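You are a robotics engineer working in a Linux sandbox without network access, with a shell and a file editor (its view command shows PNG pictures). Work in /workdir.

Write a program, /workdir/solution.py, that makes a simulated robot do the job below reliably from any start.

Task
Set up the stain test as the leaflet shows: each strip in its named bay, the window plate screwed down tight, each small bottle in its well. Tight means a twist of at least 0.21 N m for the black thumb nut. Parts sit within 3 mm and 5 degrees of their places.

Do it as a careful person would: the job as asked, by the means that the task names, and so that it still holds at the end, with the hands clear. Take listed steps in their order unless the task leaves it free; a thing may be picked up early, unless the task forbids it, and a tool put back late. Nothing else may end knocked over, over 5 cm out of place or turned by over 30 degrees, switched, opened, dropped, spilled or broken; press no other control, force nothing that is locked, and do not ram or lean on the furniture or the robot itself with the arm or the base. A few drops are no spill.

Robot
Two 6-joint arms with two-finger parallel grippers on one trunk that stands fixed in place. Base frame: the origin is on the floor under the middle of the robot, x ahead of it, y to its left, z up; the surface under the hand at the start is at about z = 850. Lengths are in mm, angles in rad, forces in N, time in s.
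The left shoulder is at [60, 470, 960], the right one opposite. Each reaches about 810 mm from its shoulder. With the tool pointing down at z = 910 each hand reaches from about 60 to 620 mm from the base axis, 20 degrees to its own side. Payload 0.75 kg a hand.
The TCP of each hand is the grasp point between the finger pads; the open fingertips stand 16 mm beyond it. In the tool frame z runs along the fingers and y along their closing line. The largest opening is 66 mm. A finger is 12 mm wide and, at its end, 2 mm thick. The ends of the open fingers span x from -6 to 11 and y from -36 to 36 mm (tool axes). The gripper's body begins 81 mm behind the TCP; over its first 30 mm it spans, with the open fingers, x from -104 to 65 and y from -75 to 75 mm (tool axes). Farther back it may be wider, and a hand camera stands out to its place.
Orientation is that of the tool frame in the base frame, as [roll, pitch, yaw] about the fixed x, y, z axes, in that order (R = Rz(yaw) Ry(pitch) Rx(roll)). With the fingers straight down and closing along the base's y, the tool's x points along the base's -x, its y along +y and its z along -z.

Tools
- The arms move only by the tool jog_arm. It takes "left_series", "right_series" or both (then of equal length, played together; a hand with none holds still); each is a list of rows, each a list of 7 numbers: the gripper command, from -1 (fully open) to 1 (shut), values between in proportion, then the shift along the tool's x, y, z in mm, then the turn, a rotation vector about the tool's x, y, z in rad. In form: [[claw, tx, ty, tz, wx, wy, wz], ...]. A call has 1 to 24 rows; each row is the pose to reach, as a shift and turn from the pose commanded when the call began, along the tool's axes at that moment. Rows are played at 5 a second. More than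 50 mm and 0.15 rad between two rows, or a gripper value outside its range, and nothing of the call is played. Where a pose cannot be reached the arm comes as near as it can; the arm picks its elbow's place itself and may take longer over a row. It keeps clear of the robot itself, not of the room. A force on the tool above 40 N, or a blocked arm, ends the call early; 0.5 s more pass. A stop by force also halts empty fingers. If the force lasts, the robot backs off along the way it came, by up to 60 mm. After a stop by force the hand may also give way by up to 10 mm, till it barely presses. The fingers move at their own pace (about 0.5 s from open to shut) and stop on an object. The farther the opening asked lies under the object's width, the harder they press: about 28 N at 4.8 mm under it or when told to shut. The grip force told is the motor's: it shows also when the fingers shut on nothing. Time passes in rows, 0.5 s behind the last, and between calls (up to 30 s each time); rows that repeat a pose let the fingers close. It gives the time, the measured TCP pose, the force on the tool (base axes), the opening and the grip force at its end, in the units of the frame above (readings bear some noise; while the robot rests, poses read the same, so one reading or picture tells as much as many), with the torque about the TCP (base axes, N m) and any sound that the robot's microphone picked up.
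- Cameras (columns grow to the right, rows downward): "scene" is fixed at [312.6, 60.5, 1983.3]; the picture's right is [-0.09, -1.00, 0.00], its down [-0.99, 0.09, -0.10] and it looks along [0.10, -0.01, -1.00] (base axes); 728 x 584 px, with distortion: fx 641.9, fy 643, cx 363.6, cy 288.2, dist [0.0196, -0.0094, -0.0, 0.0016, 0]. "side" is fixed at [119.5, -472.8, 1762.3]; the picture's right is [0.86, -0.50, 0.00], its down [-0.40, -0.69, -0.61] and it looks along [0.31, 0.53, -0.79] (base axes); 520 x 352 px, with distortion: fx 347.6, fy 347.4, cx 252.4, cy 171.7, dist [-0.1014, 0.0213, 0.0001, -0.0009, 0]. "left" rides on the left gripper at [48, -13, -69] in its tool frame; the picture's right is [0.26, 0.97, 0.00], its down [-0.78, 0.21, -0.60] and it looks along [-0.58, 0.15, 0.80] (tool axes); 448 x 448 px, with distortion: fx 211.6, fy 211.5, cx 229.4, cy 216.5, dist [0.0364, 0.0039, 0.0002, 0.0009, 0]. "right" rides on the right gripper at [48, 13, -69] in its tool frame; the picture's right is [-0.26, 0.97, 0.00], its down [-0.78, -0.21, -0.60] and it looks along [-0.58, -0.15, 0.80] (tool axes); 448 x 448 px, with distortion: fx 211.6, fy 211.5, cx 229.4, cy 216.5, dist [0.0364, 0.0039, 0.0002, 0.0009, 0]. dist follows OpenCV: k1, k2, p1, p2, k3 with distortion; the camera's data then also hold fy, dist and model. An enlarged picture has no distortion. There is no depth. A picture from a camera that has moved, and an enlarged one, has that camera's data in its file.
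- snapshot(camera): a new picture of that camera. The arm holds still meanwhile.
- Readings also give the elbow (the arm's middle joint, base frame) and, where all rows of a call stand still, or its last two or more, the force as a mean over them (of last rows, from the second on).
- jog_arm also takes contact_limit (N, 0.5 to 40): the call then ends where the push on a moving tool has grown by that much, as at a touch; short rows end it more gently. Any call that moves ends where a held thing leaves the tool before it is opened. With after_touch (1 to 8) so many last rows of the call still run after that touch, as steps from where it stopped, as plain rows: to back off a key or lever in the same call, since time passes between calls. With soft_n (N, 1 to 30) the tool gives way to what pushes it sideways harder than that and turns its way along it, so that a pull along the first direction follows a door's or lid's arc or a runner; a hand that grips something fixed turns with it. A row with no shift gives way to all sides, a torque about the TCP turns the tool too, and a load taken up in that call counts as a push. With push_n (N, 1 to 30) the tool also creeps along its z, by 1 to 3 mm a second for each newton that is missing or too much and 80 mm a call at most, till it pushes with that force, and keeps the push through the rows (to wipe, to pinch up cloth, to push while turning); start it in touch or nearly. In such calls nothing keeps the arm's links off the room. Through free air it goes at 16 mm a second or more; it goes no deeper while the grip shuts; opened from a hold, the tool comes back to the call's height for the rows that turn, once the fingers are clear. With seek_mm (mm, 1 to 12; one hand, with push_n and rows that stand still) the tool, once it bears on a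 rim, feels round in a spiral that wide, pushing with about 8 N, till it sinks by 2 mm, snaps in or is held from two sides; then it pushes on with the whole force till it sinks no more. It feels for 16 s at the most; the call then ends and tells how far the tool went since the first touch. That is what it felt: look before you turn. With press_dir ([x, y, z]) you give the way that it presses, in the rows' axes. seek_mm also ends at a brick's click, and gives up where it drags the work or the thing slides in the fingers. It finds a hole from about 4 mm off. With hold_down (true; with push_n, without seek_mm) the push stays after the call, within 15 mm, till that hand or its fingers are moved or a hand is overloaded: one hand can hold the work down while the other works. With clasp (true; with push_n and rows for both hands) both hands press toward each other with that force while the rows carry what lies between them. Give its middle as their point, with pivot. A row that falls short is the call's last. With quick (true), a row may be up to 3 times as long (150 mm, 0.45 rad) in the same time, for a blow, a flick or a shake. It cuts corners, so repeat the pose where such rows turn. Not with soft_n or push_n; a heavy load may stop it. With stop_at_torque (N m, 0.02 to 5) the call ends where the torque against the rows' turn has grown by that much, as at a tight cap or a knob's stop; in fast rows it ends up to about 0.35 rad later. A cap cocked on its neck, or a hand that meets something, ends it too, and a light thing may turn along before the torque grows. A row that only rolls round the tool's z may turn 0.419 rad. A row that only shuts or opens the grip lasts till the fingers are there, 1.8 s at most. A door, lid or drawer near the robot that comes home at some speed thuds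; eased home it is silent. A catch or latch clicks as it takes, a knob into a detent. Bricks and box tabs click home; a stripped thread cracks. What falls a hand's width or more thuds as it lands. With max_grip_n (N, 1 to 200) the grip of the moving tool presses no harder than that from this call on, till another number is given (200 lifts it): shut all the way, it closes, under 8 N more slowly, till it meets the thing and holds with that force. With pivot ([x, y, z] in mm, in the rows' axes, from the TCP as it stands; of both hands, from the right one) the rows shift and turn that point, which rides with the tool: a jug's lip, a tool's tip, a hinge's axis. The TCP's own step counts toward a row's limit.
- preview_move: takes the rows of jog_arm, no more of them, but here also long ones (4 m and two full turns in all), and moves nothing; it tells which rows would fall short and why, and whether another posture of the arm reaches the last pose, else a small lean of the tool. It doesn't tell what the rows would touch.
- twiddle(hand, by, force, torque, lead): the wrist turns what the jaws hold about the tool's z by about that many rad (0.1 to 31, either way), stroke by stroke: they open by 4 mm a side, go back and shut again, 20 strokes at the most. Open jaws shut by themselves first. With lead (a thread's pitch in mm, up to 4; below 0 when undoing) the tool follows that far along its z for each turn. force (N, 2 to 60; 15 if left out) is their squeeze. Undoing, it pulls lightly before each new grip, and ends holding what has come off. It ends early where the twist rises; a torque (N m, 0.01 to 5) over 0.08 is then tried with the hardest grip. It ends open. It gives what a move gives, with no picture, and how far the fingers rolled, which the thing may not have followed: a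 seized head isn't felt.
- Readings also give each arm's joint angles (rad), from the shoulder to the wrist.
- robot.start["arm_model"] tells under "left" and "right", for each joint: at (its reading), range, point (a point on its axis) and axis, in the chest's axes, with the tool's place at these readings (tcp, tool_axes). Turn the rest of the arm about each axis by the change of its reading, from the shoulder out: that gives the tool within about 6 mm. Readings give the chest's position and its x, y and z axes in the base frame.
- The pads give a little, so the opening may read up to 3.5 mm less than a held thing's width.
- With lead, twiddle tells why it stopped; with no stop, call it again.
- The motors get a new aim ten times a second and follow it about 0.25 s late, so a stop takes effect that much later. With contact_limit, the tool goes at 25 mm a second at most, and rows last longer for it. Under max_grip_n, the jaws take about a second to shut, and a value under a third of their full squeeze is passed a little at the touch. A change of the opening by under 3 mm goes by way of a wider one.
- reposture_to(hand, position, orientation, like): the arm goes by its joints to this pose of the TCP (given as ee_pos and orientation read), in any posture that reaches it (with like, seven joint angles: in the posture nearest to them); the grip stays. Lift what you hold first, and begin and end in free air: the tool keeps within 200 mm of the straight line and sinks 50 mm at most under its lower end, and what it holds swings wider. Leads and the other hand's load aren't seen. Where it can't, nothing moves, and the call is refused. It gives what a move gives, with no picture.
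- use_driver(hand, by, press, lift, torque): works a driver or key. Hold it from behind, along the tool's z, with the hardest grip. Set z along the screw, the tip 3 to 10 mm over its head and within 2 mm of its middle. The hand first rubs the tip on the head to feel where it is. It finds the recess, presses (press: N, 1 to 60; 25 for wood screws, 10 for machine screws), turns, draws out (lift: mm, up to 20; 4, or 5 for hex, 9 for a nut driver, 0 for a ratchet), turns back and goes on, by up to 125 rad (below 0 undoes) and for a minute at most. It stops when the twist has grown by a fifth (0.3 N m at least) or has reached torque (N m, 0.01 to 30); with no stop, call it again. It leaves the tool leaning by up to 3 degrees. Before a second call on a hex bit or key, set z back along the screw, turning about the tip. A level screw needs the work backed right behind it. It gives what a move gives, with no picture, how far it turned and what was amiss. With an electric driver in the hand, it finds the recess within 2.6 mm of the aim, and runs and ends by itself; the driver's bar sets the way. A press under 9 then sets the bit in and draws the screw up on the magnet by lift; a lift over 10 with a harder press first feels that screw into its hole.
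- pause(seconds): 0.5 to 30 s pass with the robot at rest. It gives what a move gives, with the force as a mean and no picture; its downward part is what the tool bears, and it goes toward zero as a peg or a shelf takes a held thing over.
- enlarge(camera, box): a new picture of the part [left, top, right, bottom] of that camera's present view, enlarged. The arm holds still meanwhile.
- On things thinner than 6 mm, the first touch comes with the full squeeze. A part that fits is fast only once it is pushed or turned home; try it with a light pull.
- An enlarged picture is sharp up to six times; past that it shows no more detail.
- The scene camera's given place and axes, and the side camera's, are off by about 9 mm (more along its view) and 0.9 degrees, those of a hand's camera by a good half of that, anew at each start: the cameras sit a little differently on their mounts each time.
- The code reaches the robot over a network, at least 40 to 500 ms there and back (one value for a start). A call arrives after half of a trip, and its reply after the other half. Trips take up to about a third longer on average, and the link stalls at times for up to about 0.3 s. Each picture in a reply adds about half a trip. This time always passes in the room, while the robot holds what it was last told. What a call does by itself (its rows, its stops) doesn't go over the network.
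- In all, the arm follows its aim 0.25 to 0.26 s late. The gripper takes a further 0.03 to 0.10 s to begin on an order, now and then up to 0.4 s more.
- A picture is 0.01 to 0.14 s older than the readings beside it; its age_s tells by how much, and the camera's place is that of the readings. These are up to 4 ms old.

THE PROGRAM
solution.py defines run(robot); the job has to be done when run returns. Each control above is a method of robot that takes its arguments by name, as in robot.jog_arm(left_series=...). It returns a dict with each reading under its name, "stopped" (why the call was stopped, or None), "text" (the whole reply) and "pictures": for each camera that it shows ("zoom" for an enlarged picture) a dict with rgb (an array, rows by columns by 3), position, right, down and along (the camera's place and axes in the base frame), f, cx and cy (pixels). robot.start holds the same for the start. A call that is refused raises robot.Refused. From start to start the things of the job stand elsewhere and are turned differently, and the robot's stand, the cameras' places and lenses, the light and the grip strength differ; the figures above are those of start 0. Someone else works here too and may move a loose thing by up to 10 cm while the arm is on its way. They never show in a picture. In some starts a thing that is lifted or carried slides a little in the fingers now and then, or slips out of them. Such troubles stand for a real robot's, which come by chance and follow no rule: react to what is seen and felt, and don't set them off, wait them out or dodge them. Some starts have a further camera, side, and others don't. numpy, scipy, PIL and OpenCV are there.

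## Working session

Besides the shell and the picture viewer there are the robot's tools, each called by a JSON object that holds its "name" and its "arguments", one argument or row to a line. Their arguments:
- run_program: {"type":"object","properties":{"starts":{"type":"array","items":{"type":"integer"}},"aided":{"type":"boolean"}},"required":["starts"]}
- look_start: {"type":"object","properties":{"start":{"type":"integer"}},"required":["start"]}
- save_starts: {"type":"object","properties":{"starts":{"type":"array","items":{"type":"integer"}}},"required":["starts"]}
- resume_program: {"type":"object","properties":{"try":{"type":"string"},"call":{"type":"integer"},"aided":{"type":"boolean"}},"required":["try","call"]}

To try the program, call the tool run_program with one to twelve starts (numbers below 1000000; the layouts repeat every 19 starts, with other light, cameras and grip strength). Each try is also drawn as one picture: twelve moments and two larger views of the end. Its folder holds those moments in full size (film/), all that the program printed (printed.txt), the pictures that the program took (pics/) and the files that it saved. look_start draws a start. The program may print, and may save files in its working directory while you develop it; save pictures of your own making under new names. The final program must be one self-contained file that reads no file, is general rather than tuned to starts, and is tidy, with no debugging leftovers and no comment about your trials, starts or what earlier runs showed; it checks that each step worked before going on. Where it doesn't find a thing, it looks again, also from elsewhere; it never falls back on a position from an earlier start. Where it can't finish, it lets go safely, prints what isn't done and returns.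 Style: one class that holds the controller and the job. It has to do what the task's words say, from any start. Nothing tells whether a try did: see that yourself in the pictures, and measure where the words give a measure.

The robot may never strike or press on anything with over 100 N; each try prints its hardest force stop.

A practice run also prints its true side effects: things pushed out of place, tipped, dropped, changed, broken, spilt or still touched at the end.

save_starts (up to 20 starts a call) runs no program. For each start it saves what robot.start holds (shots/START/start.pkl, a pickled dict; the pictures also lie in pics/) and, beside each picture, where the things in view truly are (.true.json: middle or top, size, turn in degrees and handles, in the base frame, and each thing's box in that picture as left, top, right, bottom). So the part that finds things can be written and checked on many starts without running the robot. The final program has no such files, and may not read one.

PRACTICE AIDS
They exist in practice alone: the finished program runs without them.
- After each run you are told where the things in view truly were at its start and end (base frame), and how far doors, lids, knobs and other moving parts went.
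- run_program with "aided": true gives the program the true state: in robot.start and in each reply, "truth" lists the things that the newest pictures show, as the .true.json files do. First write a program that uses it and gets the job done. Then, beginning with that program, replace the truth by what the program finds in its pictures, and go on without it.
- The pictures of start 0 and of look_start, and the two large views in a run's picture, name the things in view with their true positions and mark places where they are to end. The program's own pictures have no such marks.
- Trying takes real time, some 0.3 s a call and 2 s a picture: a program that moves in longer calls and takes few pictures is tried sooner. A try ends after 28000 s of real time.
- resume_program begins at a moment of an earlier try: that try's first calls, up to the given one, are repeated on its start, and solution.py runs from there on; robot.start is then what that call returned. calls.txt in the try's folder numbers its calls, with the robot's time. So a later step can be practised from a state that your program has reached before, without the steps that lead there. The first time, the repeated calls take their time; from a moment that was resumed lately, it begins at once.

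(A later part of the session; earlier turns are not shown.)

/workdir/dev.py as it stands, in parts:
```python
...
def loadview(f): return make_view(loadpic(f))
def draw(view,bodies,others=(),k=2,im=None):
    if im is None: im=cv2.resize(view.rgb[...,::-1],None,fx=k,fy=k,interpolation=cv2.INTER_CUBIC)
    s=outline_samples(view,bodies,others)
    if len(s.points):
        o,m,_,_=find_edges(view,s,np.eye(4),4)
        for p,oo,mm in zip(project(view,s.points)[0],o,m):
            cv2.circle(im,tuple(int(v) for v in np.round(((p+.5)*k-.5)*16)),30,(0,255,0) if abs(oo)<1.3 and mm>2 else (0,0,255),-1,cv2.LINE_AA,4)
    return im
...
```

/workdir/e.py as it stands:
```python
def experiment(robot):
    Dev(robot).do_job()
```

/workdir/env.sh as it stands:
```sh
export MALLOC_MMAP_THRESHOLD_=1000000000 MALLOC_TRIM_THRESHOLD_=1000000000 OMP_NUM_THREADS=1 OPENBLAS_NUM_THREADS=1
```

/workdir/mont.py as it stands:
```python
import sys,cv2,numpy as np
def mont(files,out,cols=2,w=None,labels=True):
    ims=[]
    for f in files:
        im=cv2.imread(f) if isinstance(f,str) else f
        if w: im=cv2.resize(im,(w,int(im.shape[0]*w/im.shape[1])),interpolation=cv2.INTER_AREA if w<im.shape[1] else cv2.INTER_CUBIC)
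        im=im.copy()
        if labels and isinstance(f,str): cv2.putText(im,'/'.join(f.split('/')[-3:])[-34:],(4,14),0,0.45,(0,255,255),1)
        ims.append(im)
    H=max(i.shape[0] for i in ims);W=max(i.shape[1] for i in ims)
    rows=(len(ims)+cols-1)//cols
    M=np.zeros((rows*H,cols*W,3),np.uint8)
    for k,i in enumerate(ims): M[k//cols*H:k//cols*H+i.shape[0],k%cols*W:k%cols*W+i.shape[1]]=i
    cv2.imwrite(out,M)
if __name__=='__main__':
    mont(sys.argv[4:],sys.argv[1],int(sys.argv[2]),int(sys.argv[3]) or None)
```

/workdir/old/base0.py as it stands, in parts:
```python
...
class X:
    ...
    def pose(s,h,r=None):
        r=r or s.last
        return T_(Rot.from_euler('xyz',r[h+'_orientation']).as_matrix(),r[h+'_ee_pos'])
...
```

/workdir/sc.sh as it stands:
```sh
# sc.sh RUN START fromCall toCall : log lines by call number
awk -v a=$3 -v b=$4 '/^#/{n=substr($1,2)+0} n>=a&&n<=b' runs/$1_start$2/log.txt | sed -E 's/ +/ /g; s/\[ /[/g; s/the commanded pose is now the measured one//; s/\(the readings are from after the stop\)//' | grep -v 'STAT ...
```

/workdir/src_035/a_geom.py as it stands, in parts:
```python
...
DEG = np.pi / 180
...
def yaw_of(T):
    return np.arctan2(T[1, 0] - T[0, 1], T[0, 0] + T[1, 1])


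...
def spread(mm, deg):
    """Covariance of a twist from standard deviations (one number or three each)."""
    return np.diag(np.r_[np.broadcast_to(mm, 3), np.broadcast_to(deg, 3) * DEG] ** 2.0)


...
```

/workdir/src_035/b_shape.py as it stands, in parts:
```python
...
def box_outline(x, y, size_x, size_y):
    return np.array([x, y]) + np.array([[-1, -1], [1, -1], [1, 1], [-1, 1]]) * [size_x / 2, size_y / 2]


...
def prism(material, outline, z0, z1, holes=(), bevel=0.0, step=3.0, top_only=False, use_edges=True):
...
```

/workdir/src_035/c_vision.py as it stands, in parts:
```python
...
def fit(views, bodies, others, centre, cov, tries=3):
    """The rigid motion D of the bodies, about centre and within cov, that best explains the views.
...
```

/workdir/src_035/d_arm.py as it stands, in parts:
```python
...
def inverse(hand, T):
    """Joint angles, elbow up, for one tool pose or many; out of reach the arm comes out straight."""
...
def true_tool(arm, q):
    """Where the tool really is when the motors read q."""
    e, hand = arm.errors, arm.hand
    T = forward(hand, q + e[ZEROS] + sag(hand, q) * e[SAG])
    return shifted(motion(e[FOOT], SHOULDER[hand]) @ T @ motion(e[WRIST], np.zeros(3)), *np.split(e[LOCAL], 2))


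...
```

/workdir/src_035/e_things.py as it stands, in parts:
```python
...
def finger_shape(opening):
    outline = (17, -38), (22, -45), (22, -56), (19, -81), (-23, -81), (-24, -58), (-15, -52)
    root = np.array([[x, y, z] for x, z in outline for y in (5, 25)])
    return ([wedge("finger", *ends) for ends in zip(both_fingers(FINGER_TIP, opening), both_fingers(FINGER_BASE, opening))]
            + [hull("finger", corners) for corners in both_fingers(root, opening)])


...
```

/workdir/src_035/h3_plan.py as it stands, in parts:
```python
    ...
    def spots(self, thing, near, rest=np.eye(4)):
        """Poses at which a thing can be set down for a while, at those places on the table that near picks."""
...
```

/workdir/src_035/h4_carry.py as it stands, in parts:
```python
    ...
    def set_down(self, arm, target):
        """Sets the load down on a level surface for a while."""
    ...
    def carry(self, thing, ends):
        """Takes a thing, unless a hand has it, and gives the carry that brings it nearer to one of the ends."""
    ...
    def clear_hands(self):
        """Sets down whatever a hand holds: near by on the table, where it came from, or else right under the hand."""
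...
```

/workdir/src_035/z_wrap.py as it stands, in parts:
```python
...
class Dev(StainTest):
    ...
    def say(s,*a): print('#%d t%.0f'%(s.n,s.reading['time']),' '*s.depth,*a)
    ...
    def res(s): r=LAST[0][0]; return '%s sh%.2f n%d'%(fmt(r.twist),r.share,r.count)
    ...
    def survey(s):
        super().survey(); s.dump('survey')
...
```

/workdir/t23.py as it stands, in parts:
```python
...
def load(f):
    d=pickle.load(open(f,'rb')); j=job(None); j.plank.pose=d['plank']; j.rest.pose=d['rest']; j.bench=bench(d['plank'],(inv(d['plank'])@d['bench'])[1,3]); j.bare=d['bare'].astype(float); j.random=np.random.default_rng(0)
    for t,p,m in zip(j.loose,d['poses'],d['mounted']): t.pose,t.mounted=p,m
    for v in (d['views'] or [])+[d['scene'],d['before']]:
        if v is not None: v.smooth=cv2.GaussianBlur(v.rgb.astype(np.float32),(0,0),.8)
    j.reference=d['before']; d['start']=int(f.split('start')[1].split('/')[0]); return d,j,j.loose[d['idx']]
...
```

```bash
cd /workdir; . ./env.sh; sh sc.sh 035 225 120 130; cat runs/035_start*/log.txt | grep -E '^#.* \| ' | sed -E 's/^#[0-9]+ t[0-9]+ +\| //; s/[0-9.]+/N/g' | cut -c1-110 | sort | uniq -c | sort -rn | head -20
cat >> src/z_wrap.py <<'EOF'
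class Nudge(Gap):
    """Practice only: as Gap, then carries the rest away, to try putting it back."""
    cap=800; nudged=False
    def steps_left(s):
        L=Dev.steps_left(s); L=[x for x in L if 'calib' in x[0] or 'strip' in x[0] or 'plate is not in' in x[0] or 'rest' in x[0]]
        return L or ([] if s.nudged else [('nudge',s.nudge)])
    def nudge(s):
        s.clear_hands(); s.survey(); home=s.rest.pose; rng=np.random.default_rng(s.n)
        sp=s.spots(s.rest,lambda c:(norm(c-home[:2,3],axis=1)>50)&(norm(c-home[:2,3],axis=1)<260)); s.say('NUDGE',len(sp))
        sp=[sp[i] for i in rng.permutation(len(sp))[:3]]
        s.nudged=True
        c=s.carry(s.rest,sp); s.set_down(c.arm,c.target); s.survey(); s.say('NUDGED',s.rest.pose[:3,3],s.rest.mounted)
    def find_rest(s,v,t):
        super().find_rest(v,t); s.say('REST',s.rest.pose[:3,3],round(yaw_of(s.rest.pose)/DEG),s.rest.mounted)
EOF
echo 'def experiment(robot):
    Nudge(robot).do_job()' > e.py; sh mk.sh
```

```text
#121 t238 PLAN composite strip left n2 c11.1 lean 5 off 0 to [345.1 18.6 872. ] 0.9s
#124 t251 swing left 1 miss [7 3 5 -7 -6 3]
#125 t251 see composi [-0.8 0.7 -0.4 -0. -0. 0.3] sh1.00 n99 
#127 t255 settle 2 [-0.8 0.6 -1.5 -0.4 0.3 0.2] bias [3 -26 -2 0 -4 1]
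#128 t255 see composi [-0. 0. 0. 0. 0. 0.] sh0.00 n0 FAIL
Trying again: the composite strip is not where it was.
     13 stopped in row N (right hand): the torque grew by the amount asked; the commanded pose is now the measured one
     13 stopped in row N (left hand): the torque grew by the amount asked; the commanded pose is now the measured one
      1 stopped in row N (right hand): the held thing left the tool; the commanded pose is now the measured one
      1 stopped in row N (left hand): the held thing left the tool; the commanded pose is now the measured one
```

{"name": "run_program", "arguments": {
  "starts": [200,206,220,221,222,223],
  "aided": true
}}

```text
start 200: the program ran to its end; ended at 1118 s after 400 calls; force stops 0; side effects: none; picture: runs/036_start200/film.png
truly, at the start (base frame, mm): plastic test strip middle [581.0, 346.0, 862.0], turned -162.0 degrees; pine test strip middle [419.0, 389.0, 862.0], turned 95.0 degrees; composite test strip middle [422.0, 293.0, 862.0], turned -91.0 degrees; window plate middle [367.0, 40.0, 868.0], turned -101.0 degrees; small ketchup bottle middle [610.0, -376.0, 920.0], turned 40.0 degrees; small mustard bottle middle [470.0, -477.0, 920.0], turned 78.0 degrees; black thumb nut middle [361.0, -365.0, 859.0], turned -60.0 degrees; black thumb nut middle [360.0, -260.0, 859.0], turned 52.0 degrees; plate rest middle [367.0, 40.0, 857.0], turned -101.0 degrees; stain test plank middle [510.0, -60.0, 894.0], turned -90.0 degrees; stain test leaflet middle [709.0, -70.0, 983.0], turned -89.0 degrees
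truly, at the end (base frame, mm): plastic test strip middle [350.0, 39.0, 877.0], turned -23.0 degrees; pine test strip middle [419.0, 389.0, 862.0], turned 95.0 degrees; composite test strip middle [422.0, 293.0, 862.0], turned -91.0 degrees; window plate middle [317.0, 55.0, 868.0], turned -113.0 degrees; small ketchup bottle middle [610.0, -376.0, 920.0], turned 40.0 degrees; small mustard bottle middle [470.0, -477.0, 920.0], turned 78.0 degrees; black thumb nut middle [361.0, -365.0, 859.0], turned -60.0 degrees; black thumb nut middle [360.0, -260.0, 859.0], turned 52.0 degrees; plate rest middle [317.0, 55.0, 857.0], turned -113.0 degrees

start 206: the program ran to its end; ended at 902 s after 469 calls; force stops 0; side effects: none; picture: runs/036_start206/film.png
truly, at the start (base frame, mm): plastic test strip middle [645.0, 322.0, 862.0], turned -17.0 degrees; pine test strip middle [498.0, 296.0, 862.0], turned 27.0 degrees; composite test strip middle [526.0, 402.0, 862.0], turned -96.0 degrees; window plate middle [350.0, -40.0, 868.0], turned -99.0 degrees; small ketchup bottle middle [397.0, -361.0, 920.0], turned 166.0 degrees; small mustard bottle middle [516.0, -343.0, 920.0], turned -98.0 degrees; black thumb nut middle [577.0, -333.0, 859.0], turned 10.0 degrees; black thumb nut middle [366.0, -296.0, 859.0], turned 24.0 degrees; plate rest middle [350.0, -40.0, 857.0], turned -99.0 degrees; stain test plank middle [510.0, -10.0, 894.0], turned -90.0 degrees
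truly, at the end (base frame, mm): plastic test strip middle [521.0, 65.0, 903.0], turned -88.0 degrees; pine test strip middle [525.0, -10.0, 903.0], turned 93.0 degrees; composite test strip middle [528.0, -84.0, 903.0], turned 92.0 degrees; window plate middle [524.0, -9.0, 920.0], turned -88.0 degrees; small ketchup bottle middle [397.0, -361.0, 920.0], turned 166.0 degrees; small mustard bottle middle [516.0, -343.0, 920.0], turned -98.0 degrees; black thumb nut middle [577.0, -333.0, 859.0], turned 10.0 degrees; black thumb nut middle [366.0, -296.0, 859.0], turned 24.0 degrees

start 220: the program ran to its end; ended at 536 s after 300 calls; force stops 0; side effects: none; picture: runs/036_start220/film.png
truly, at the start (base frame, mm): plastic test strip middle [558.0, 286.0, 862.0], turned -155.0 degrees; pine test strip middle [418.0, 406.0, 862.0], turned -139.0 degrees; composite test strip middle [300.0, 174.0, 862.0], turned -2.0 degrees; window plate middle [306.0, -136.0, 868.0], turned -95.0 degrees; small ketchup bottle middle [508.0, -369.0, 920.0], turned 86.0 degrees; small mustard bottle middle [367.0, -363.0, 920.0], turned -30.0 degrees; black thumb nut middle [286.0, -371.0, 859.0], turned -72.0 degrees; black thumb nut middle [510.0, -276.0, 859.0], turned 132.0 degrees; plate rest middle [306.0, -136.0, 857.0], turned -95.0 degrees; stain test plank middle [460.0, -10.0, 894.0], turned -90.0 degrees; stain test leaflet middle [669.0, -93.0, 983.0], turned -92.0 degrees
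truly, at the end (base frame, mm): plastic test strip middle [460.0, 65.0, 903.0], turned -91.0 degrees; pine test strip middle [460.0, -10.0, 903.0], turned 90.0 degrees; composite test strip middle [461.0, -84.0, 903.0], turned -90.0 degrees; window plate middle [460.0, -9.0, 920.0], turned -90.0 degrees; small ketchup bottle middle [508.0, -369.0, 920.0], turned 86.0 degrees; small mustard bottle middle [367.0, -363.0, 920.0], turned -30.0 degrees; black thumb nut middle [286.0, -371.0, 859.0], turned -72.0 degrees; black thumb nut middle [510.0, -276.0, 859.0], turned 132.0 degrees; plate rest middle [295.0, -137.0, 857.0], turned -90.0 degrees

start 221: the program ran to its end; ended at 701 s after 437 calls; force stops 0; side effects: stain rest is still touched; picture: runs/036_start221/film.png
truly, at the start (base frame, mm): plastic test strip middle [317.0, 462.0, 862.0], turned -77.0 degrees; pine test strip middle [558.0, 422.0, 862.0], turned -105.0 degrees; composite test strip middle [319.0, 331.0, 862.0], turned -78.0 degrees; window plate middle [310.0, -19.0, 868.0], turned -92.0 degrees; small ketchup bottle middle [322.0, -210.0, 920.0], turned 148.0 degrees; small mustard bottle middle [378.0, -329.0, 920.0], turned 96.0 degrees; black thumb nut middle [424.0, -258.0, 859.0], turned -75.0 degrees; black thumb nut middle [291.0, -297.0, 859.0], turned -50.0 degrees; plate rest middle [310.0, -19.0, 857.0], turned -92.0 degrees; stain test plank middle [460.0, 40.0, 894.0], turned -90.0 degrees; stain test leaflet middle [653.0, 13.0, 983.0], turned -92.0 degrees
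truly, at the end (base frame, mm): plastic test strip middle [460.0, 116.0, 903.0], turned 90.0 degrees; pine test strip middle [460.0, 40.0, 903.0], turned -90.0 degrees; composite test strip middle [460.0, -34.0, 903.0], turned 90.0 degrees; window plate middle [459.0, 39.0, 920.0], turned -90.0 degrees; small ketchup bottle middle [322.0, -210.0, 920.0], turned 148.0 degrees; small mustard bottle middle [378.0, -329.0, 920.0], turned 96.0 degrees; black thumb nut middle [424.0, -258.0, 859.0], turned -75.0 degrees; black thumb nut middle [291.0, -297.0, 859.0], turned -50.0 degrees; plate rest middle [58.0, 257.0, 1093.0], turned -92.0 degrees

start 222: the program ran to its end; ended at 457 s after 292 calls; force stops 0; side effects: none; picture: runs/036_start222/film.png
truly, at the start (base frame, mm): plastic test strip middle [581.0, 383.0, 862.0], turned -44.0 degrees; pine test strip middle [344.0, 423.0, 862.0], turned -72.0 degrees; composite test strip middle [322.0, 294.0, 862.0], turned -13.0 degrees; window plate middle [317.0, -71.0, 868.0], turned -100.0 degrees; small ketchup bottle middle [336.0, -407.0, 920.0], turned 157.0 degrees; small mustard bottle middle [315.0, -328.0, 920.0], turned 6.0 degrees; black thumb nut middle [465.0, -286.0, 859.0], turned 103.0 degrees; black thumb nut middle [509.0, -218.0, 859.0], turned -14.0 degrees; plate rest middle [317.0, -71.0, 857.0], turned -100.0 degrees; stain test plank middle [460.0, 40.0, 894.0], turned -90.0 degrees; stain test leaflet middle [656.0, 15.0, 983.0], turned -87.0 degrees
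truly, at the end (base frame, mm): plastic test strip middle [461.0, 115.0, 903.0], turned 90.0 degrees; pine test strip middle [460.0, 39.0, 903.0], turned 90.0 degrees; composite test strip middle [459.0, -35.0, 903.0], turned -90.0 degrees; window plate middle [460.0, 40.0, 920.0], turned -90.0 degrees; small ketchup bottle middle [336.0, -407.0, 920.0], turned 157.0 degrees; small mustard bottle middle [315.0, -328.0, 920.0], turned 6.0 degrees; black thumb nut middle [465.0, -286.0, 859.0], turned 103.0 degrees; black thumb nut middle [509.0, -218.0, 859.0], turned -14.0 degrees; plate rest middle [320.0, -70.0, 857.0], turned -100.0 degrees

start 223: the program ran to its end; ended at 462 s after 357 calls; force stops 0; side effects: none; picture: runs/036_start223/film.png
truly, at the start (base frame, mm): plastic test strip middle [497.0, 297.0, 862.0], turned -124.0 degrees; pine test strip middle [360.0, 369.0, 862.0], turned -114.0 degrees; composite test strip middle [321.0, 234.0, 862.0], turned -21.0 degrees; window plate middle [333.0, 2.0, 868.0], turned -90.0 degrees; small ketchup bottle middle [566.0, -322.0, 920.0], turned 45.0 degrees; small mustard bottle middle [423.0, -313.0, 920.0], turned 131.0 degrees; black thumb nut middle [318.0, -316.0, 859.0], turned -103.0 degrees; black thumb nut middle [303.0, -385.0, 859.0], turned 68.0 degrees; plate rest middle [333.0, 2.0, 857.0], turned -90.0 degrees; stain test plank middle [460.0, -10.0, 894.0], turned -90.0 degrees; stain test leaflet middle [653.0, 17.0, 983.0], turned -92.0 degrees
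truly, at the end (base frame, mm): plastic test strip middle [460.0, 66.0, 903.0], turned -90.0 degrees; pine test strip middle [460.0, -10.0, 903.0], turned 90.0 degrees; composite test strip middle [460.0, -85.0, 903.0], turned -90.0 degrees; window plate middle [459.0, -9.0, 920.0], turned -90.0 degrees; small ketchup bottle middle [566.0, -322.0, 920.0], turned 45.0 degrees; small mustard bottle middle [423.0, -313.0, 920.0], turned 131.0 degrees; black thumb nut middle [318.0, -316.0, 859.0], turned -103.0 degrees; black thumb nut middle [303.0, -385.0, 859.0], turned 68.0 degrees
```

```bash
cd /workdir; grep -E 'Trying|Giving|Not done|set up|Traceback|Error|leant|touch|FELL|DROP|DRAG|NEIGH|TRACKED|NUDGE|REST|plate rest' runs/036_start*/log.txt | sed -E 's/runs.036_start//; s/.log.txt//; s/ +/ /g; s/; the commanded.*//' | cut -c1-150
```

```text
200:#53 t97 DROP plastic strip [-104.4 91.6 55. ]
200:#83 t180 TRACKED plastic strip False TRUE [-101, 88, 25] y-6 t42
200:#84 t194 DRAG plastic strip 84 [ -87. -201. 0.] right lean 25 goal [-179.5 -113.6 36. ]
200:#116 t280 TRACKED plastic strip False TRUE [-128, 90, 27] y-14 t54
200:#117 t286 DRAG plastic strip 57 [ 0. -168. 0.] right lean 20 goal [-137.5 -75.1 20.1]
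200:#157 t394 TRACKED plastic strip False TRUE [-160, 99, 27] y-23 t62
200:Trying again: the plastic strip is not where it was.
200:#191 t496 TRACKED plastic strip False TRUE [-160, 99, 27] y-23 t62
200:Trying again: the plastic strip is not where it was.
200:#225 t594 TRACKED plastic strip False TRUE [-160, 99, 27] y-23 t62
200:Trying again: the plastic strip is not where it was.
200:#259 t695 TRACKED plastic strip False TRUE [-160, 99, 27] y-23 t62
200:Trying again: the plastic strip is not where it was.
200:#293 t794 TRACKED plastic strip False TRUE [-160, 99, 27] y-23 t62
200:Trying again: the plastic strip is not where it was.
200:#327 t895 TRACKED plastic strip False TRUE [-160, 99, 27] y-23 t62
200:Trying again: the plastic strip is not where it was.
200:#361 t995 TRACKED plastic strip False TRUE [-160, 99, 27] y-23 t62
200:Trying again: the plastic strip is not where it was.
200:#395 t1096 TRACKED plastic strip False TRUE [-160, 99, 27] y-23 t62
200:Giving up: the plastic strip is not where it was.
200:Not done: the plastic strip is not in its place.
200:Not done: the pine strip is not in its place.
200:Not done: the composite strip is not in its place.
200:Not done: the window plate is not in its place.
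206:#51 t102 DROP plastic strip [-104.3 -4.6 52.5]
206:#96 t232 TRACKED plastic strip False None
206:Trying again: the plastic strip is not to be seen.
206:#114 t282 TRACKED plastic strip False TRUE [-85, -4, 25] y-178 t90
206:#115 t294 DRAG plastic strip 38 [ -21. -111. 0.] right lean 20 goal [-119.1 -114.8 25. ]
206:#138 t348 TRACKED plastic strip False TRUE [-91, -110, 12] y-178 t0
206:#139 t356 DRAG plastic strip 30 [-18. -87. 0.] right lean 0 goal [-110. -196.7 0. ]
206:#160 t405 TRACKED plastic strip False TRUE [-103, -210, 12] y-178 t0
206:#351 t712 DROP window plate [-106.7 -7.8 52.4]
206:#357 t722 REST [356.9 -41.6 850. ] 79 True
206:#365 t744 TRACKED window plate False TRUE [-106, -8, 11] y-92 t18
206:#450 t869 REST [352.9 -41.5 850. ] 81 True
206:#451 t869 REST [352.6 -41.5 850. ] 81 True
206:#451 t869 NUDGE 11
206:#451 t869 PLAN plate rest left n1 c2.5 lean 15 off 0 to [380. 204. 850.] 0.1s
206:Trying again: the fingers did not close on the plate rest.
206:The stain test is set up.
220:#52 t88 DROP plastic strip [-102.2 -38.2 54.7]
220:#84 t181 TRACKED plastic strip False TRUE [-103, -31, 24] y176 t34
220:#85 t191 DRAG plastic strip 109 [ 21. 324. 0.] left lean 15 goal [-75.6 293.7 35.1]
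220:#109 t252 TRACKED plastic strip False TRUE [-90, 299, 12] y180 t0
220:#236 t431 DROP window plate [-109. -40.5 50.9]
220:#242 t441 REST [ 291.4 -131.1 850. ] 89 True
220:#250 t459 TRACKED window plate False TRUE [-104, -41, 11] y-89 t16
220:#290 t520 REST [ 291.5 -130.9 850. ] 89 True
220:#291 t520 REST [ 291.4 -130.9 850. ] 89 True
220:#291 t520 NUDGE 5
220:#291 t520 PLAN plate rest right n1 c3.8 lean 25 off 0 to [275. 120. 850.] 0.3s
220:Trying again: the plate rest is not where it was.
220:The stain test is set up.
221:#50 t83 DROP plastic strip [-107.1 -76.6 46. ]
221:#83 t174 TRACKED plastic strip False TRUE [-101, -71, 23] y-3 t30
221:#84 t185 DRAG plastic strip 77 [-21. 228. 0.] left lean 15 goal [-115.4 156.1 35.5]
221:#106 t237 TRACKED plastic strip False TRUE [-126, 162, 12] y6 t0
221:#240 t413 DROP window plate [-103.6 9.7 57.5]
221:#246 t424 REST [303.6 32.8 850. ] -75 False
221:#254 t442 TRACKED window plate False TRUE [-104, 10, 12] y-91 t3
221:#296 t504 REST [301.2 32. 850. ] -76 False
221:#297 t504 REST [301.1 31.9 850. ] -76 False
221:#297 t504 PLAN plate rest left n1 c1.2 lean 5 off 0 to [307.8 -31.6 850. ] 0.2s
221:Trying again: the fingers did not close on the plate rest.
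221:#315 t530 REST [302.8 31.9 850. ] -76 False
221:#315 t530 PLAN plate rest left n1 c1.3 lean 5 off 0 to [307.8 -31.6 850. ] 0.2s
221:Trying again: the fingers did not close on the plate rest.
221:#334 t555 REST [300.2 31.7 849.9] -76 False
221:#334 t555 PLAN plate rest left n1 c1.3 lean 5 off 0 to [307.8 -31.6 850. ] 0.2s
221:Trying again: the fingers did not close on the plate rest.
221:#353 t581 REST [303.4 32.2 849.9] -76 False
221:#353 t581 PLAN plate rest left n1 c1.3 lean 5 off 0 to [307.8 -31.6 850. ] 0.2s
221:Trying again: the fingers did not close on the plate rest.
221:#371 t606 REST [305.9 32. 849.9] -76 False
221:#371 t606 PLAN plate rest left n1 c1.3 lean 5 off 0 to [307.8 -31.6 850. ] 0.2s
221:Trying again: the fingers did not close on the plate rest.
221:#389 t630 REST [308.3 32.5 849.9] -76 False
221:#389 t630 PLAN plate rest left n1 c1.3 lean 5 off 0 to [307.8 -31.6 850. ] 0.2s
221:Trying again: the fingers did not close on the plate rest.
221:#407 t655 REST [310.3 32.9 849.9] -76 False
221:#407 t655 PLAN plate rest left n1 c1.3 lean 5 off 0 to [307.8 -31.6 850. ] 0.2s
221:Trying again: the fingers did not close on the plate rest.
221:#424 t679 REST [313.7 32.1 849.9] -76 False
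221:#424 t679 PLAN plate rest left n1 c1.3 lean 5 off 0 to [307.8 -31.6 850. ] 0.2s
221:Giving up: the fingers did not close on the plate rest.
221:Not done: the plate rest is not in its place.
222:#52 t89 DROP plastic strip [-100.2 73.9 57.3]
222:#66 t115 TRACKED plastic strip False TRUE [-112, 77, 24] y-175 t13
222:#116 t193 FELL pine strip [-39.9 285.1 87. ]
222:Trying again: the pine strip has slipped out of the fingers.
222:#132 t224 TRACKED pine strip False TRUE [-60, 314, 12] y-144 t0
222:#220 t340 DROP window plate [-104.3 -58.8 53.3]
222:#226 t350 REST [321.3 -61.2 850. ] 80 True
222:#234 t369 TRACKED window plate False TRUE [-101, -61, 15] y-91 t4
222:#274 t430 REST [322.8 -61.3 850. ] 80 True
222:#275 t430 REST [322.8 -61.3 850. ] 80 True
222:#275 t430 NUDGE 13
222:#275 t430 PLAN plate rest right n1 c1.6 lean 0 off 0 to [ 401. -279. 850.] 0.3s
222:Trying again: the fingers did not close on the plate rest.
222:The stain test is set up.
223:#55 t94 TRACKED plastic strip False TRUE [94, 314, 12] y-122 t0
223:#233 t319 DROP window plate [-99.5 -6.1 50.1]
223:#239 t328 REST [339.3 -13.6 850. ] -89 True
223:#247 t346 TRACKED window plate False TRUE [-102, -5, 18] y-89 t0
223:#336 t432 REST [342.1 -13.7 850. ] -89 True
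223:#337 t432 REST [342.2 -13.7 850. ] -89 True
223:#337 t432 NUDGE 17
223:#337 t432 PLAN plate rest left n1 c1.3 lean 5 off 0 to [359. 225. 850.] 0.1s
223:Trying again: the fingers did not close on the plate rest.
223:The stain test is set up.
```

```bash
cd /workdir; . ./env.sh; sh sc.sh 036 221 297 312; sh sc.sh 036 220 291 300; ls runs/036_start221/d30*; ls runs/036_start220/d29*; rm -f v/a.png; python mont.py v/a.png 3 430 $(ls runs/036_start221/d30*plate.jpg | head -3) $(ls runs/036_start220/d29*plate.jpg | head -3)
```

```text
#297 t504 REST [301.1 31.9 850. ] -76 False
#297 t504 PLAN plate rest left n1 c1.2 lean 5 off 0 to [307.8 -31.6 850. ] 0.2s
#299 t512 swing left 1 miss [4 7 -11 -5 8 0]
#300 t512 see plate r [3.2 1.2 -0.2 0.1 -0. -0. ] sh0.60 n90 
#301 t514 settle 1 [0.5 0.2 -0.6 0.1 0.4 0.3] bias [1 -30 -1 0 -2 1]
#302 t514 see plate r [0.6 -0. -0.1 -0. 0.1 -0.1] sh0.70 n131 
#303 t515 settle 1 [-0.4 -1.6 -1.1 0. -0. 0.1] bias [-1 -26 -4 1 -2 -3]
#304 t515 see plate r [0.3 -0.4 -0.1 0. 0. -0. ] sh0.58 n78 
#306 t518 settle 2 [0.1 1. -0.6 0.2 0.2 0. ] bias [-2 -24 -10 1 -4 -6]
#307 t519 grip 0 0.3 19.5
Trying again: the fingers did not close on the plate rest.
#310 t522 grip 12.3 12.3 0.0
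#291 t520 REST [291.4 -130.9 850. ] 89 True
#291 t520 NUDGE 5
#291 t520 PLAN plate rest right n1 c3.8 lean 25 off 0 to [275. 120. 850.] 0.3s
#293 t526 swing right 1 miss [-1 8 1 7 1 -1]
#294 t526 see plate r [-0.6 -0.2 -0.4 -0. -0.1 -2.5] sh0.41 n70 FAIL
Trying again: the plate rest is not where it was.
#300 t536 swing right 1 miss [-1 20 3 0 0 -7]
The stain test is set up.
runs/036_start221/d300_plate.jpg
runs/036_start221/d302_plate.jpg
runs/036_start221/d304_plate.jpg
runs/036_start220/d294_plate.jpg
```

View /workdir/v/a.png

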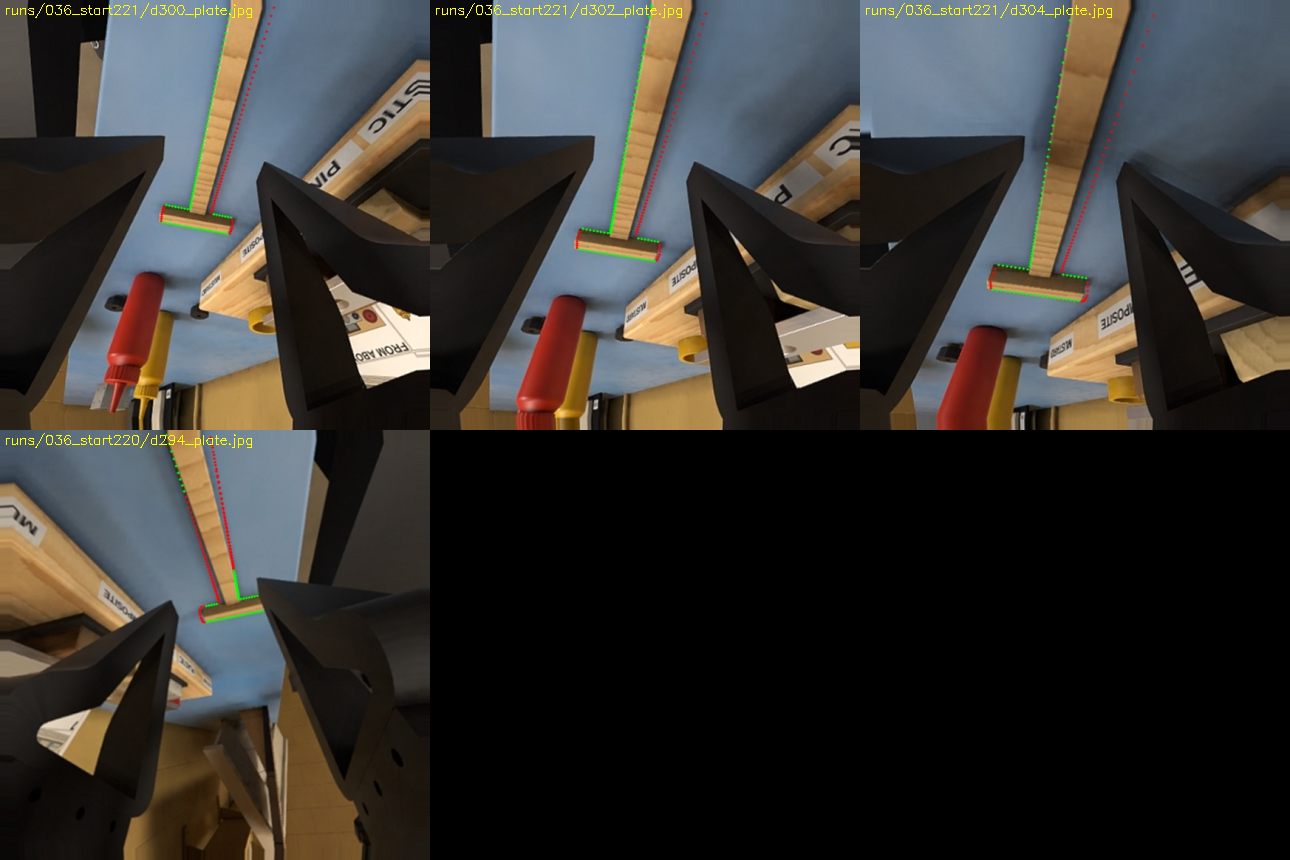

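```bash
cd /workdir; . ./env.sh; cat dev.py; cat src/b_shape.py; ls runs/036_start221/pics | grep -E '^3[5-9]' | grep png | tr '\n' ' '; grep -n "def make_view" -A22 src/c_vision.py
```

```text
import json,glob,pickle,os,time
import numpy as np
np.set_printoptions(precision=2,suppress=True,linewidth=200)
os.system('cat /workdir/src/[a-h]*.py > /tmp/all_%d.py'%os.getpid()); _f='/tmp/all_%d.py'%os.getpid(); exec(compile(open(_f).read(),_f,'exec'))
from mont import mont
def loadpic(f):
    p=json.load(open(f[:-4]+'.json')); p['rgb']=cv2.imread(f)[...,::-1].copy(); return p
def loadview(f): return make_view(loadpic(f))
def draw(view,bodies,others=(),k=2,im=None):
    if im is None: im=cv2.resize(view.rgb[...,::-1],None,fx=k,fy=k,interpolation=cv2.INTER_CUBIC)
    s=outline_samples(view,bodies,others)
    if len(s.points):
        o,m,_,_=find_edges(view,s,np.eye(4),4)
        for p,oo,mm in zip(project(view,s.points)[0],o,m):
            cv2.circle(im,tuple(int(v) for v in np.round(((p+.5)*k-.5)*16)),30,(0,255,0) if abs(oo)<1.3 and mm>2 else (0,0,255),-1,cv2.LINE_AA,4)
    return im
def truth(s,cam='scene'):
    T={}
    for c in ('scene','side','left','right'):
        f=f'/workdir/shots/{s%19}/pics/000_{c}.true.json'
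        for t in json.load(open(f))['things']:
            w=t['name'].split(); P=flat(*t['centre'][:2],t['foot_top_z'][0],t['yaw']*DEG+np.pi/2)
            if 'strip' in w: k=w[0]
            elif 'plank' in w: k='plank'
            elif 'rest' in w: k='rest'; P=P@flat(0,0,0,np.pi/2)
            elif 'plate' in w: k='plate'; P=P@flat(0,0,0,np.pi/2)
            elif 'leaflet' in w: k='leaflet'; P=flat(*t['centre'],t['yaw']*DEG+np.pi/2)
            elif 'nut' in w:
                P=P@flat(0,0,0,-np.pi/2); k='nut0' if 'nut0' not in T or norm(T['nut0'][:2,3]-P[:2,3])<5 else 'nut1'
            elif 'bottle' in w: k='red' if 'ketchup' in w else 'yellow'
            else: continue
            T[k]=P
    return T
# ---------------------------------------------------------------- shapes of the things

COLOURS = dict(table=(88, 118, 152), wood=(215, 170, 112), black=(42, 41, 40), finger=(36, 34, 33),
               red=(165, 36, 26), yellow=(200, 158, 24), plastic=(140, 136, 124), pine=(205, 172, 108),
               composite=(135, 84, 48), metal=(150, 142, 134), steel=(160, 135, 105), paper=(228, 220, 208))
MATERIALS = list(COLOURS)


def box_outline(x, y, size_x, size_y):
    return np.array([x, y]) + np.array([[-1, -1], [1, -1], [1, 1], [-1, 1]]) * [size_x / 2, size_y / 2]


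def round_outline(x, y, radius, n=32):
    a = 2 * np.pi * np.arange(n) / n
    return np.c_[x + radius * np.cos(a), y + radius * np.sin(a)]


def prism_planes(outline, z0, z1):
    side = unit(np.roll(outline, -1, 0) - outline)
    n = np.c_[side[:, 1], -side[:, 0]]
    walls = np.c_[n, np.zeros(len(n)), -(n * outline).sum(1)]
    return np.vstack([walls, [0, 0, 1, -z1], [0, 0, -1, z0]])


def edge_rows(a, b, outward, cone, radius, step):
    """Samples along an edge: point, tangent, outward direction, cosine of its normal cone, rounding."""
    n = max(1, int(round(norm(b - a) / step)))
    points = a + (b - a) * ((np.arange(n) + 0.5) / n)[:, None]
    return np.c_[points, np.tile(np.r_[unit(b - a), unit(outward), cone, radius], (n, 1))]


def prism_edges(outline, z0, z1, bevel, step, hole=False, top_only=False):
    """Edge samples of a prism, or of a hole through one; an outline of many corners stands for a circle."""
    count, sign, rows = len(outline), -1 if hole else 1, []
    centre, circle = outline.mean(0), count > 12
    for a, b in zip(outline, np.roll(outline, -1, 0)):
        along = unit(b - a)
        out = sign * np.array([along[1], -along[0]])
        bulge = norm(a - centre) - norm((a + b) / 2 - centre) if circle else 0
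        inset = out * (bevel - sign * bulge)
        for z, up in [(z1 - bevel, 1)] + ([] if top_only else [(z0 + bevel, -1)]):
            rows.append(edge_rows(np.r_[a - inset, z], np.r_[b - inset, z], np.r_[out, up],
                                  -0.5 if top_only else 0.7, bevel, step))
    if hole or top_only or z1 - z0 < 7:
        return np.vstack(rows)
    if circle:
        uprights = [(centre, out, 0.7071, norm(outline[0] - centre)) for out in round_outline(0, 0, 1, 4)]
    else:
        half = np.cos(np.pi / count)
        outs = unit(unit(outline - np.roll(outline, 1, 0)) + unit(outline - np.roll(outline, -1, 0)))
        uprights = [(c - out * bevel / half, out, half, bevel) for c, out in zip(outline, outs)]
    rows += [edge_rows(np.r_[c, z0 + bevel + 1], np.r_[c, z1 - bevel - 1], np.r_[out, 0], cone, radius, step)
             for c, out, cone, radius in uprights]
    return np.vstack(rows)


def prism(material, outline, z0, z1, holes=(), bevel=0.0, step=3.0, top_only=False, use_edges=True):
    edges = [prism_edges(outline, z0, z1, bevel, step, False, top_only)]
    edges += [prism_edges(h, z0, z1, 0.0, step, True, top_only) for h in holes]
    coarse = lambda o: o[::2] if len(o) > 12 else o
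    corners = np.vstack([np.c_[outline, np.full(len(outline), z)] for z in (z0, z1)])
    return solid(material, prism_planes(coarse(outline), z0, z1), corners,
                 np.vstack(edges) if use_edges else np.zeros((0, 11)),
                 [prism_planes(coarse(h), z0 - 1, z1 + 1) for h in holes])


def solid(material, planes, corners, edges, holes=()):
    centre = (corners.min(0) + corners.max(0)) / 2
    return Record(material=MATERIALS.index(material), planes=planes, holes=holes, edges=edges, corners=corners,
                  centre=centre, radius=norm(corners - centre, axis=1).max(), half=corners.max(0) - centre,
                  round=len(corners) > 16)


def hull(material, corners, edges=np.zeros((0, 11))):
    corners = np.asarray(corners, float)
    return solid(material, np.unique(ConvexHull(corners).equations.round(5), axis=0), corners, edges)


def cone(material, z0, r0, z1, r1, step=2.5):
    """A slim cone, with samples along its sides and across its tip."""
    sides = np.vstack([edge_rows(z0 * UP + 2 * UP, z1 * UP - UP, np.r_[out, 0], 0.7071, 0, step)
                       for out in round_outline(0, 0, 1, 4)])
    sides[:, 10] = np.interp(sides[:, 2], [z0, z1], [r0, r1])
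    ends = [np.c_[round_outline(0, 0, r, 12), np.full(12, z)] for z, r in ((z0, r0), (z1, r1))]
    return hull(material, np.vstack(ends), np.vstack([sides, prism_edges(round_outline(0, 0, r1, 16), z1 - 1, z1, 0, step)[::2]]))


def wedge(material, tip, base, step=2.0):
    """The solid between two quadrilaterals, with samples on its long edges and round its tip."""
    tip, base = np.asarray(tip, float), np.asarray(base, float)
    middle, following = (tip.mean(0) + base.mean(0)) / 2, [1, 2, 3, 0]
    faces = unit(np.cross(base[following] - tip, tip[following] - base))
    faces *= np.sign((faces * (tip - middle)).sum(1))[:, None]
    end = unit(np.cross(tip[2] - tip[0], tip[3] - tip[1]))
    end *= np.sign(end @ (tip[0] - middle))
    edges = [(tip[i], base[i], faces[i], faces[i - 1]) for i in range(4)]
    edges += [(tip[i], tip[following[i]], faces[i], end) for i in range(4)]
    rows = [edge_rows(a, b, m + n, unit(m + n) @ m, 0.0, step) for a, b, m, n in edges]
    return hull(material, np.vstack([tip, base]), np.vstack(rows))

355_scene.png 358_left.png 361_left.png 363_left.png 374_scene.png 377_left.png 380_left.png 382_left.png 393_scene.png 396_left.png 399_left.png 4:def make_view(picture):
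5-    """A pinhole view of a picture; pose takes camera axes (right, down, along) to the base frame.
6-
7-    Its riders are the bodies that move with the camera, with their poses in its axes."""
8-    rgb, f = np.ascontiguousarray(picture["rgb"]), float(picture["f"])
9-    cx, cy = float(picture["cx"]), float(picture["cy"])
10-    if picture.get("dist") is not None:
11-        K = np.array([[f, 0, cx], [0, picture.get("fy", f), cy], [0, 0, 1]])
12-        maps = cv2.initUndistortRectifyMap(K, np.asarray(picture["dist"], float), None,
13-                                           np.array([[f, 0, cx], [0, f, cy], [0, 0, 1]]), rgb.shape[1::-1], cv2.CV_32F)
14-        rgb = cv2.remap(rgb, *maps, cv2.INTER_CUBIC, borderMode=cv2.BORDER_REPLICATE)
15-    axes = np.array([picture["right"], picture["down"], picture["along"]], float).T
16-    u, _, vt = np.linalg.svd(axes)
17-    return Record(rgb=rgb, smooth=cv2.GaussianBlur(rgb.astype(np.float32), (0, 0), 0.8), f=f,
18-                  centre=np.array([cx, cy]), size=np.array(rgb.shape[1::-1]), riders=[],
19-                  pose=frame(u @ vt, picture["position"]))
20-
21-
22-def project(view, points):
23-    local = apply(inv(view.pose), points)
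24-    return view.centre + view.f * local[..., :2] / np.maximum(local[..., 2:], 1e-3), local[..., 2]
25-
26-
```

```bash
cd /workdir; . ./env.sh; cat > t30.py <<'EOF'
from dev import *
import sys
sys.modules['solution']=sys.modules['__main__']
class U(pickle.Unpickler):
    def find_class(s,m,n):
        return globals()[n] if n in globals() and not m.startswith('numpy') else super().find_class(m,n)
S=U(open('runs/036_start221/s297.pkl','rb')).load()
arm=S['arms'][0]; views=[]
for n in (358,361,363):
    v=loadview('runs/036_start221/pics/%d_left.png'%n)
    q=inverse('left',v.pose@inv(arm.given_mount)); v.pose=true_tool(arm,q)@arm.mount; v.riders=[(finger_shape(42),inv(arm.mount))]; views.append(v)
P=S['rest'].pose; res=[]
def shape(h,w,cl,cw,x): return [prism("wood", box_outline(0,0,2*x-cw,w),0,h,bevel=0.5)]+[prism("wood",box_outline(s*x,0,cw,cl),0,14,bevel=1) for s in(1,-1)]
for h,w,cl in product((2,3,4,5,6),(18,19,20,21,22),(66,70,74)):
    f=fit(views,[(shape(h,w,cl,12,105),P)],[],P[:3,3],spread([4,4,.3],[.2,.2,2]))
    res.append((f.share,f.count,h,w,cl,f.twist))
res.sort(key=lambda r:-r[0])
for r in res[:8]: print(r)
r=res[0]; sh=shape(*r[2:5],12,105); f=fit(views,[(sh,P)],[],P[:3,3],spread([4,4,.3],[.2,.2,2]))
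for i,v in enumerate(views): cv2.imwrite('v/r%d.png'%i,draw(v,[(sh,f.D@P)],k=1.5))
EOF
python t30.py && rm -f v/a.png && python mont.py v/a.png 2 640 v/r0.png v/r2.png
```

```text
(np.float64(0.7293897901959716), np.float64(368.34184404896564), 2, 18, 70, array([ 3.85,  1.13, -0.03,  0.  ,  0.  , -0.  ]))
(np.float64(0.7180349923957472), np.float64(360.4535661826651), 3, 18, 70, array([ 3.88,  1.15, -0.03,  0.  ,  0.  , -0.  ]))
(np.float64(0.7087159211707176), np.float64(355.0666765065295), 4, 18, 70, array([ 3.92,  1.18, -0.02,  0.  ,  0.  , -0.  ]))
(np.float64(0.7010925939488833), np.float64(347.74192659864616), 5, 18, 70, array([ 3.95,  1.2 , -0.02,  0.  ,  0.  , -0.  ]))
(np.float64(0.6956530488570882), np.float64(343.6526061354016), 6, 18, 70, array([ 3.98,  1.22, -0.02,  0.  ,  0.  , -0.  ]))
(np.float64(0.6729556102143933), np.float64(336.4778051071967), 2, 18, 66, array([ 3.88,  1.28,  0.  , -0.  , -0.  ,  0.  ]))
(np.float64(0.6679044089347951), np.float64(330.61268242272354), 4, 18, 66, array([ 3.95,  1.31,  0.01, -0.  , -0.  ,  0.  ]))
(np.float64(0.6678125816305935), np.float64(331.2350404887744), 3, 18, 66, array([ 3.92,  1.3 ,  0.01, -0.  , -0.  ,  0.  ]))
```

View /workdir/v/a.png

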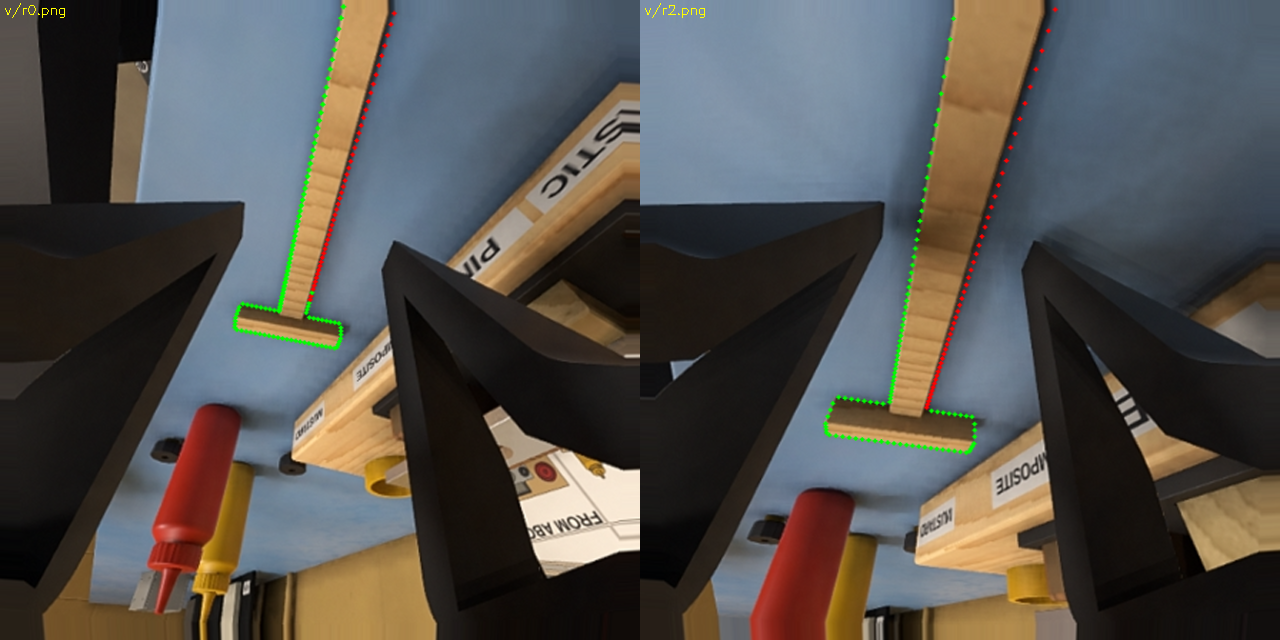

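```bash
cd /workdir; . ./env.sh; sed -i 's/product((2,3,4,5,6),(18,19,20,21,22),(66,70,74))/product((2,3,4,5,6),(13,14,15,16,17),(70,))/' t30.py; python t30.py | cut -c1-120; sh sc.sh 036 221 420 440 | cut -c1-120; sh sc.sh 036 222 280 286;  sh sc.sh 036 223 342 348; sh sc.sh 036 206 455 463
```

```text
(np.float64(0.9979321563076358), np.float64(502.95780677904844), 4, 16, 70, array([ 3.01,  0.88, -0.04,  0.  ,  0.  ,  0
(np.float64(0.9970077246361853), np.float64(503.4889009412735), 3, 16, 70, array([3.03, 0.95, 0.01, 0.  , 0.  , 0.  ]))
(np.float64(0.9956921138735274), np.float64(496.8503648228902), 5, 16, 70, array([ 2.98,  0.82, -0.08,  0.  ,  0.  ,  0.
(np.float64(0.9897060811614203), np.float64(502.77068923000155), 2, 16, 70, array([3.03, 1.  , 0.04, 0.  , 0.  , 0.  ]))
(np.float64(0.9858567392318823), np.float64(489.9707993982455), 6, 16, 70, array([ 2.94,  0.76, -0.11,  0.  ,  0.  ,  0.
(np.float64(0.9420478430398269), np.float64(469.1398258338338), 6, 15, 70, array([2.76, 0.94, 0.05, 0.  , 0.  , 0.  ]))
(np.float64(0.9332271698310837), np.float64(475.01262944402157), 2, 17, 70, array([ 3.26,  0.83, -0.12,  0.  ,  0.  , -0
(np.float64(0.8931919142016284), np.float64(446.5959571008142), 5, 15, 70, array([2.7 , 0.91, 0.03, 0.  , 0.  , 0.  ]))
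#423 t679 swing left 1 miss [-3 30 -1 4 8 -1]
#424 t679 REST [313.7 32.1 849.9] -76 False
#424 t679 PLAN plate rest left n1 c1.3 lean 5 off 0 to [307.8 -31.6 850. ] 0.2s
#426 t686 swing left 1 miss [-2 7 -6 0 7 -4]
#427 t686 see plate r [-2.5 -0.6 -0.1 0. 0. 0. ] sh0.59 n85 
#429 t688 settle 2 [-0.2 -0.1 -2.4 0.3 0.2 0.2] bias [-2 -24 -6 0 -3 -5]
#430 t688 see plate r [-0.2 -0.7 -0. -0. -0. -0. ] sh0.59 n82 
#431 t690 settle 1 [0.2 1.5 -1.6 0.1 0.1 0. ] bias [-1 -24 -1 0 -6 -4]
#432 t690 see plate r [5. 1.4 -0.1 0. -0. 0. ] sh0.63 n81 
#433 t691 settle 1 [0.9 -0.5 1.2 0.1 0.2 -0.1] bias [1 -22 -1 0 -2 -1]
#434 t692 grip 0 15.1 25.5
Giving up: the fingers did not close on the plate rest.
#437 t701 swing left 4 miss [6 5 -7 2 0 5]
Not done: the plate rest is not in its place.
#280 t440 settle 2 [-0.6 -0.6 -1.4 0.1 -0.1 0.1] bias [0 -26 -3 0 -4 -1]
#281 t440 see plate r [0.2 0.9 -0.2 -0. -0. 0. ] sh0.62 n92 
#282 t442 settle 1 [0.2 0.2 -1. -0.1 -0.1 0.1] bias [0 -23 -4 0 -4 -1]
#283 t442 see plate r [-0.7 0.5 -0.2 -0. 0. 0.1] sh0.63 n89 
#284 t443 settle 1 [0.2 1. 1.5 0.3 0. -0.1] bias [0 -24 -4 2 -4 -1]
#285 t444 grip 0 15.0 33.4
Trying again: the fingers did not close on the plate rest.
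#343 t444 settle 3 [0.7 0.1 -1.1 -0.1 -0.2 0.1] bias [0 -24 -7 1 -4 1]
#344 t444 see plate r [-0.1 -0.3 0. -0. 0. 0. ] sh0.61 n92 
#345 t446 settle 1 [-0.9 1. -2.2 0.1 -0. 0. ] bias [0 -26 1 1 -10 0]
#346 t446 see plate r [-5.8 -0.3 -0.2 0. -0. 0.1] sh0.62 n81 
#455 t880 settle 1 [0.8 0.1 -1.2 0. 0. -0.3] bias [0 -23 -11 1 2 3]
#456 t880 see plate r [0.3 -0.8 -0.1 0. -0. 0. ] sh0.64 n88 
#457 t882 settle 1 [1.1 0.2 0.2 0. -0. 0.1] bias [1 -22 -14 1 4 3]
#458 t882 see plate r [-6.6 0.7 -0.3 0. -0.1 0.2] sh0.61 n78 
#461 t886 settle 3 [1.1 -0.8 2.7 -0.4 -0.4 0.2] bias [1 -30 -13 -1 0 1]
#462 t888 grip 0 15.2 21.5
Trying again: the fingers did not close on the plate rest.
```

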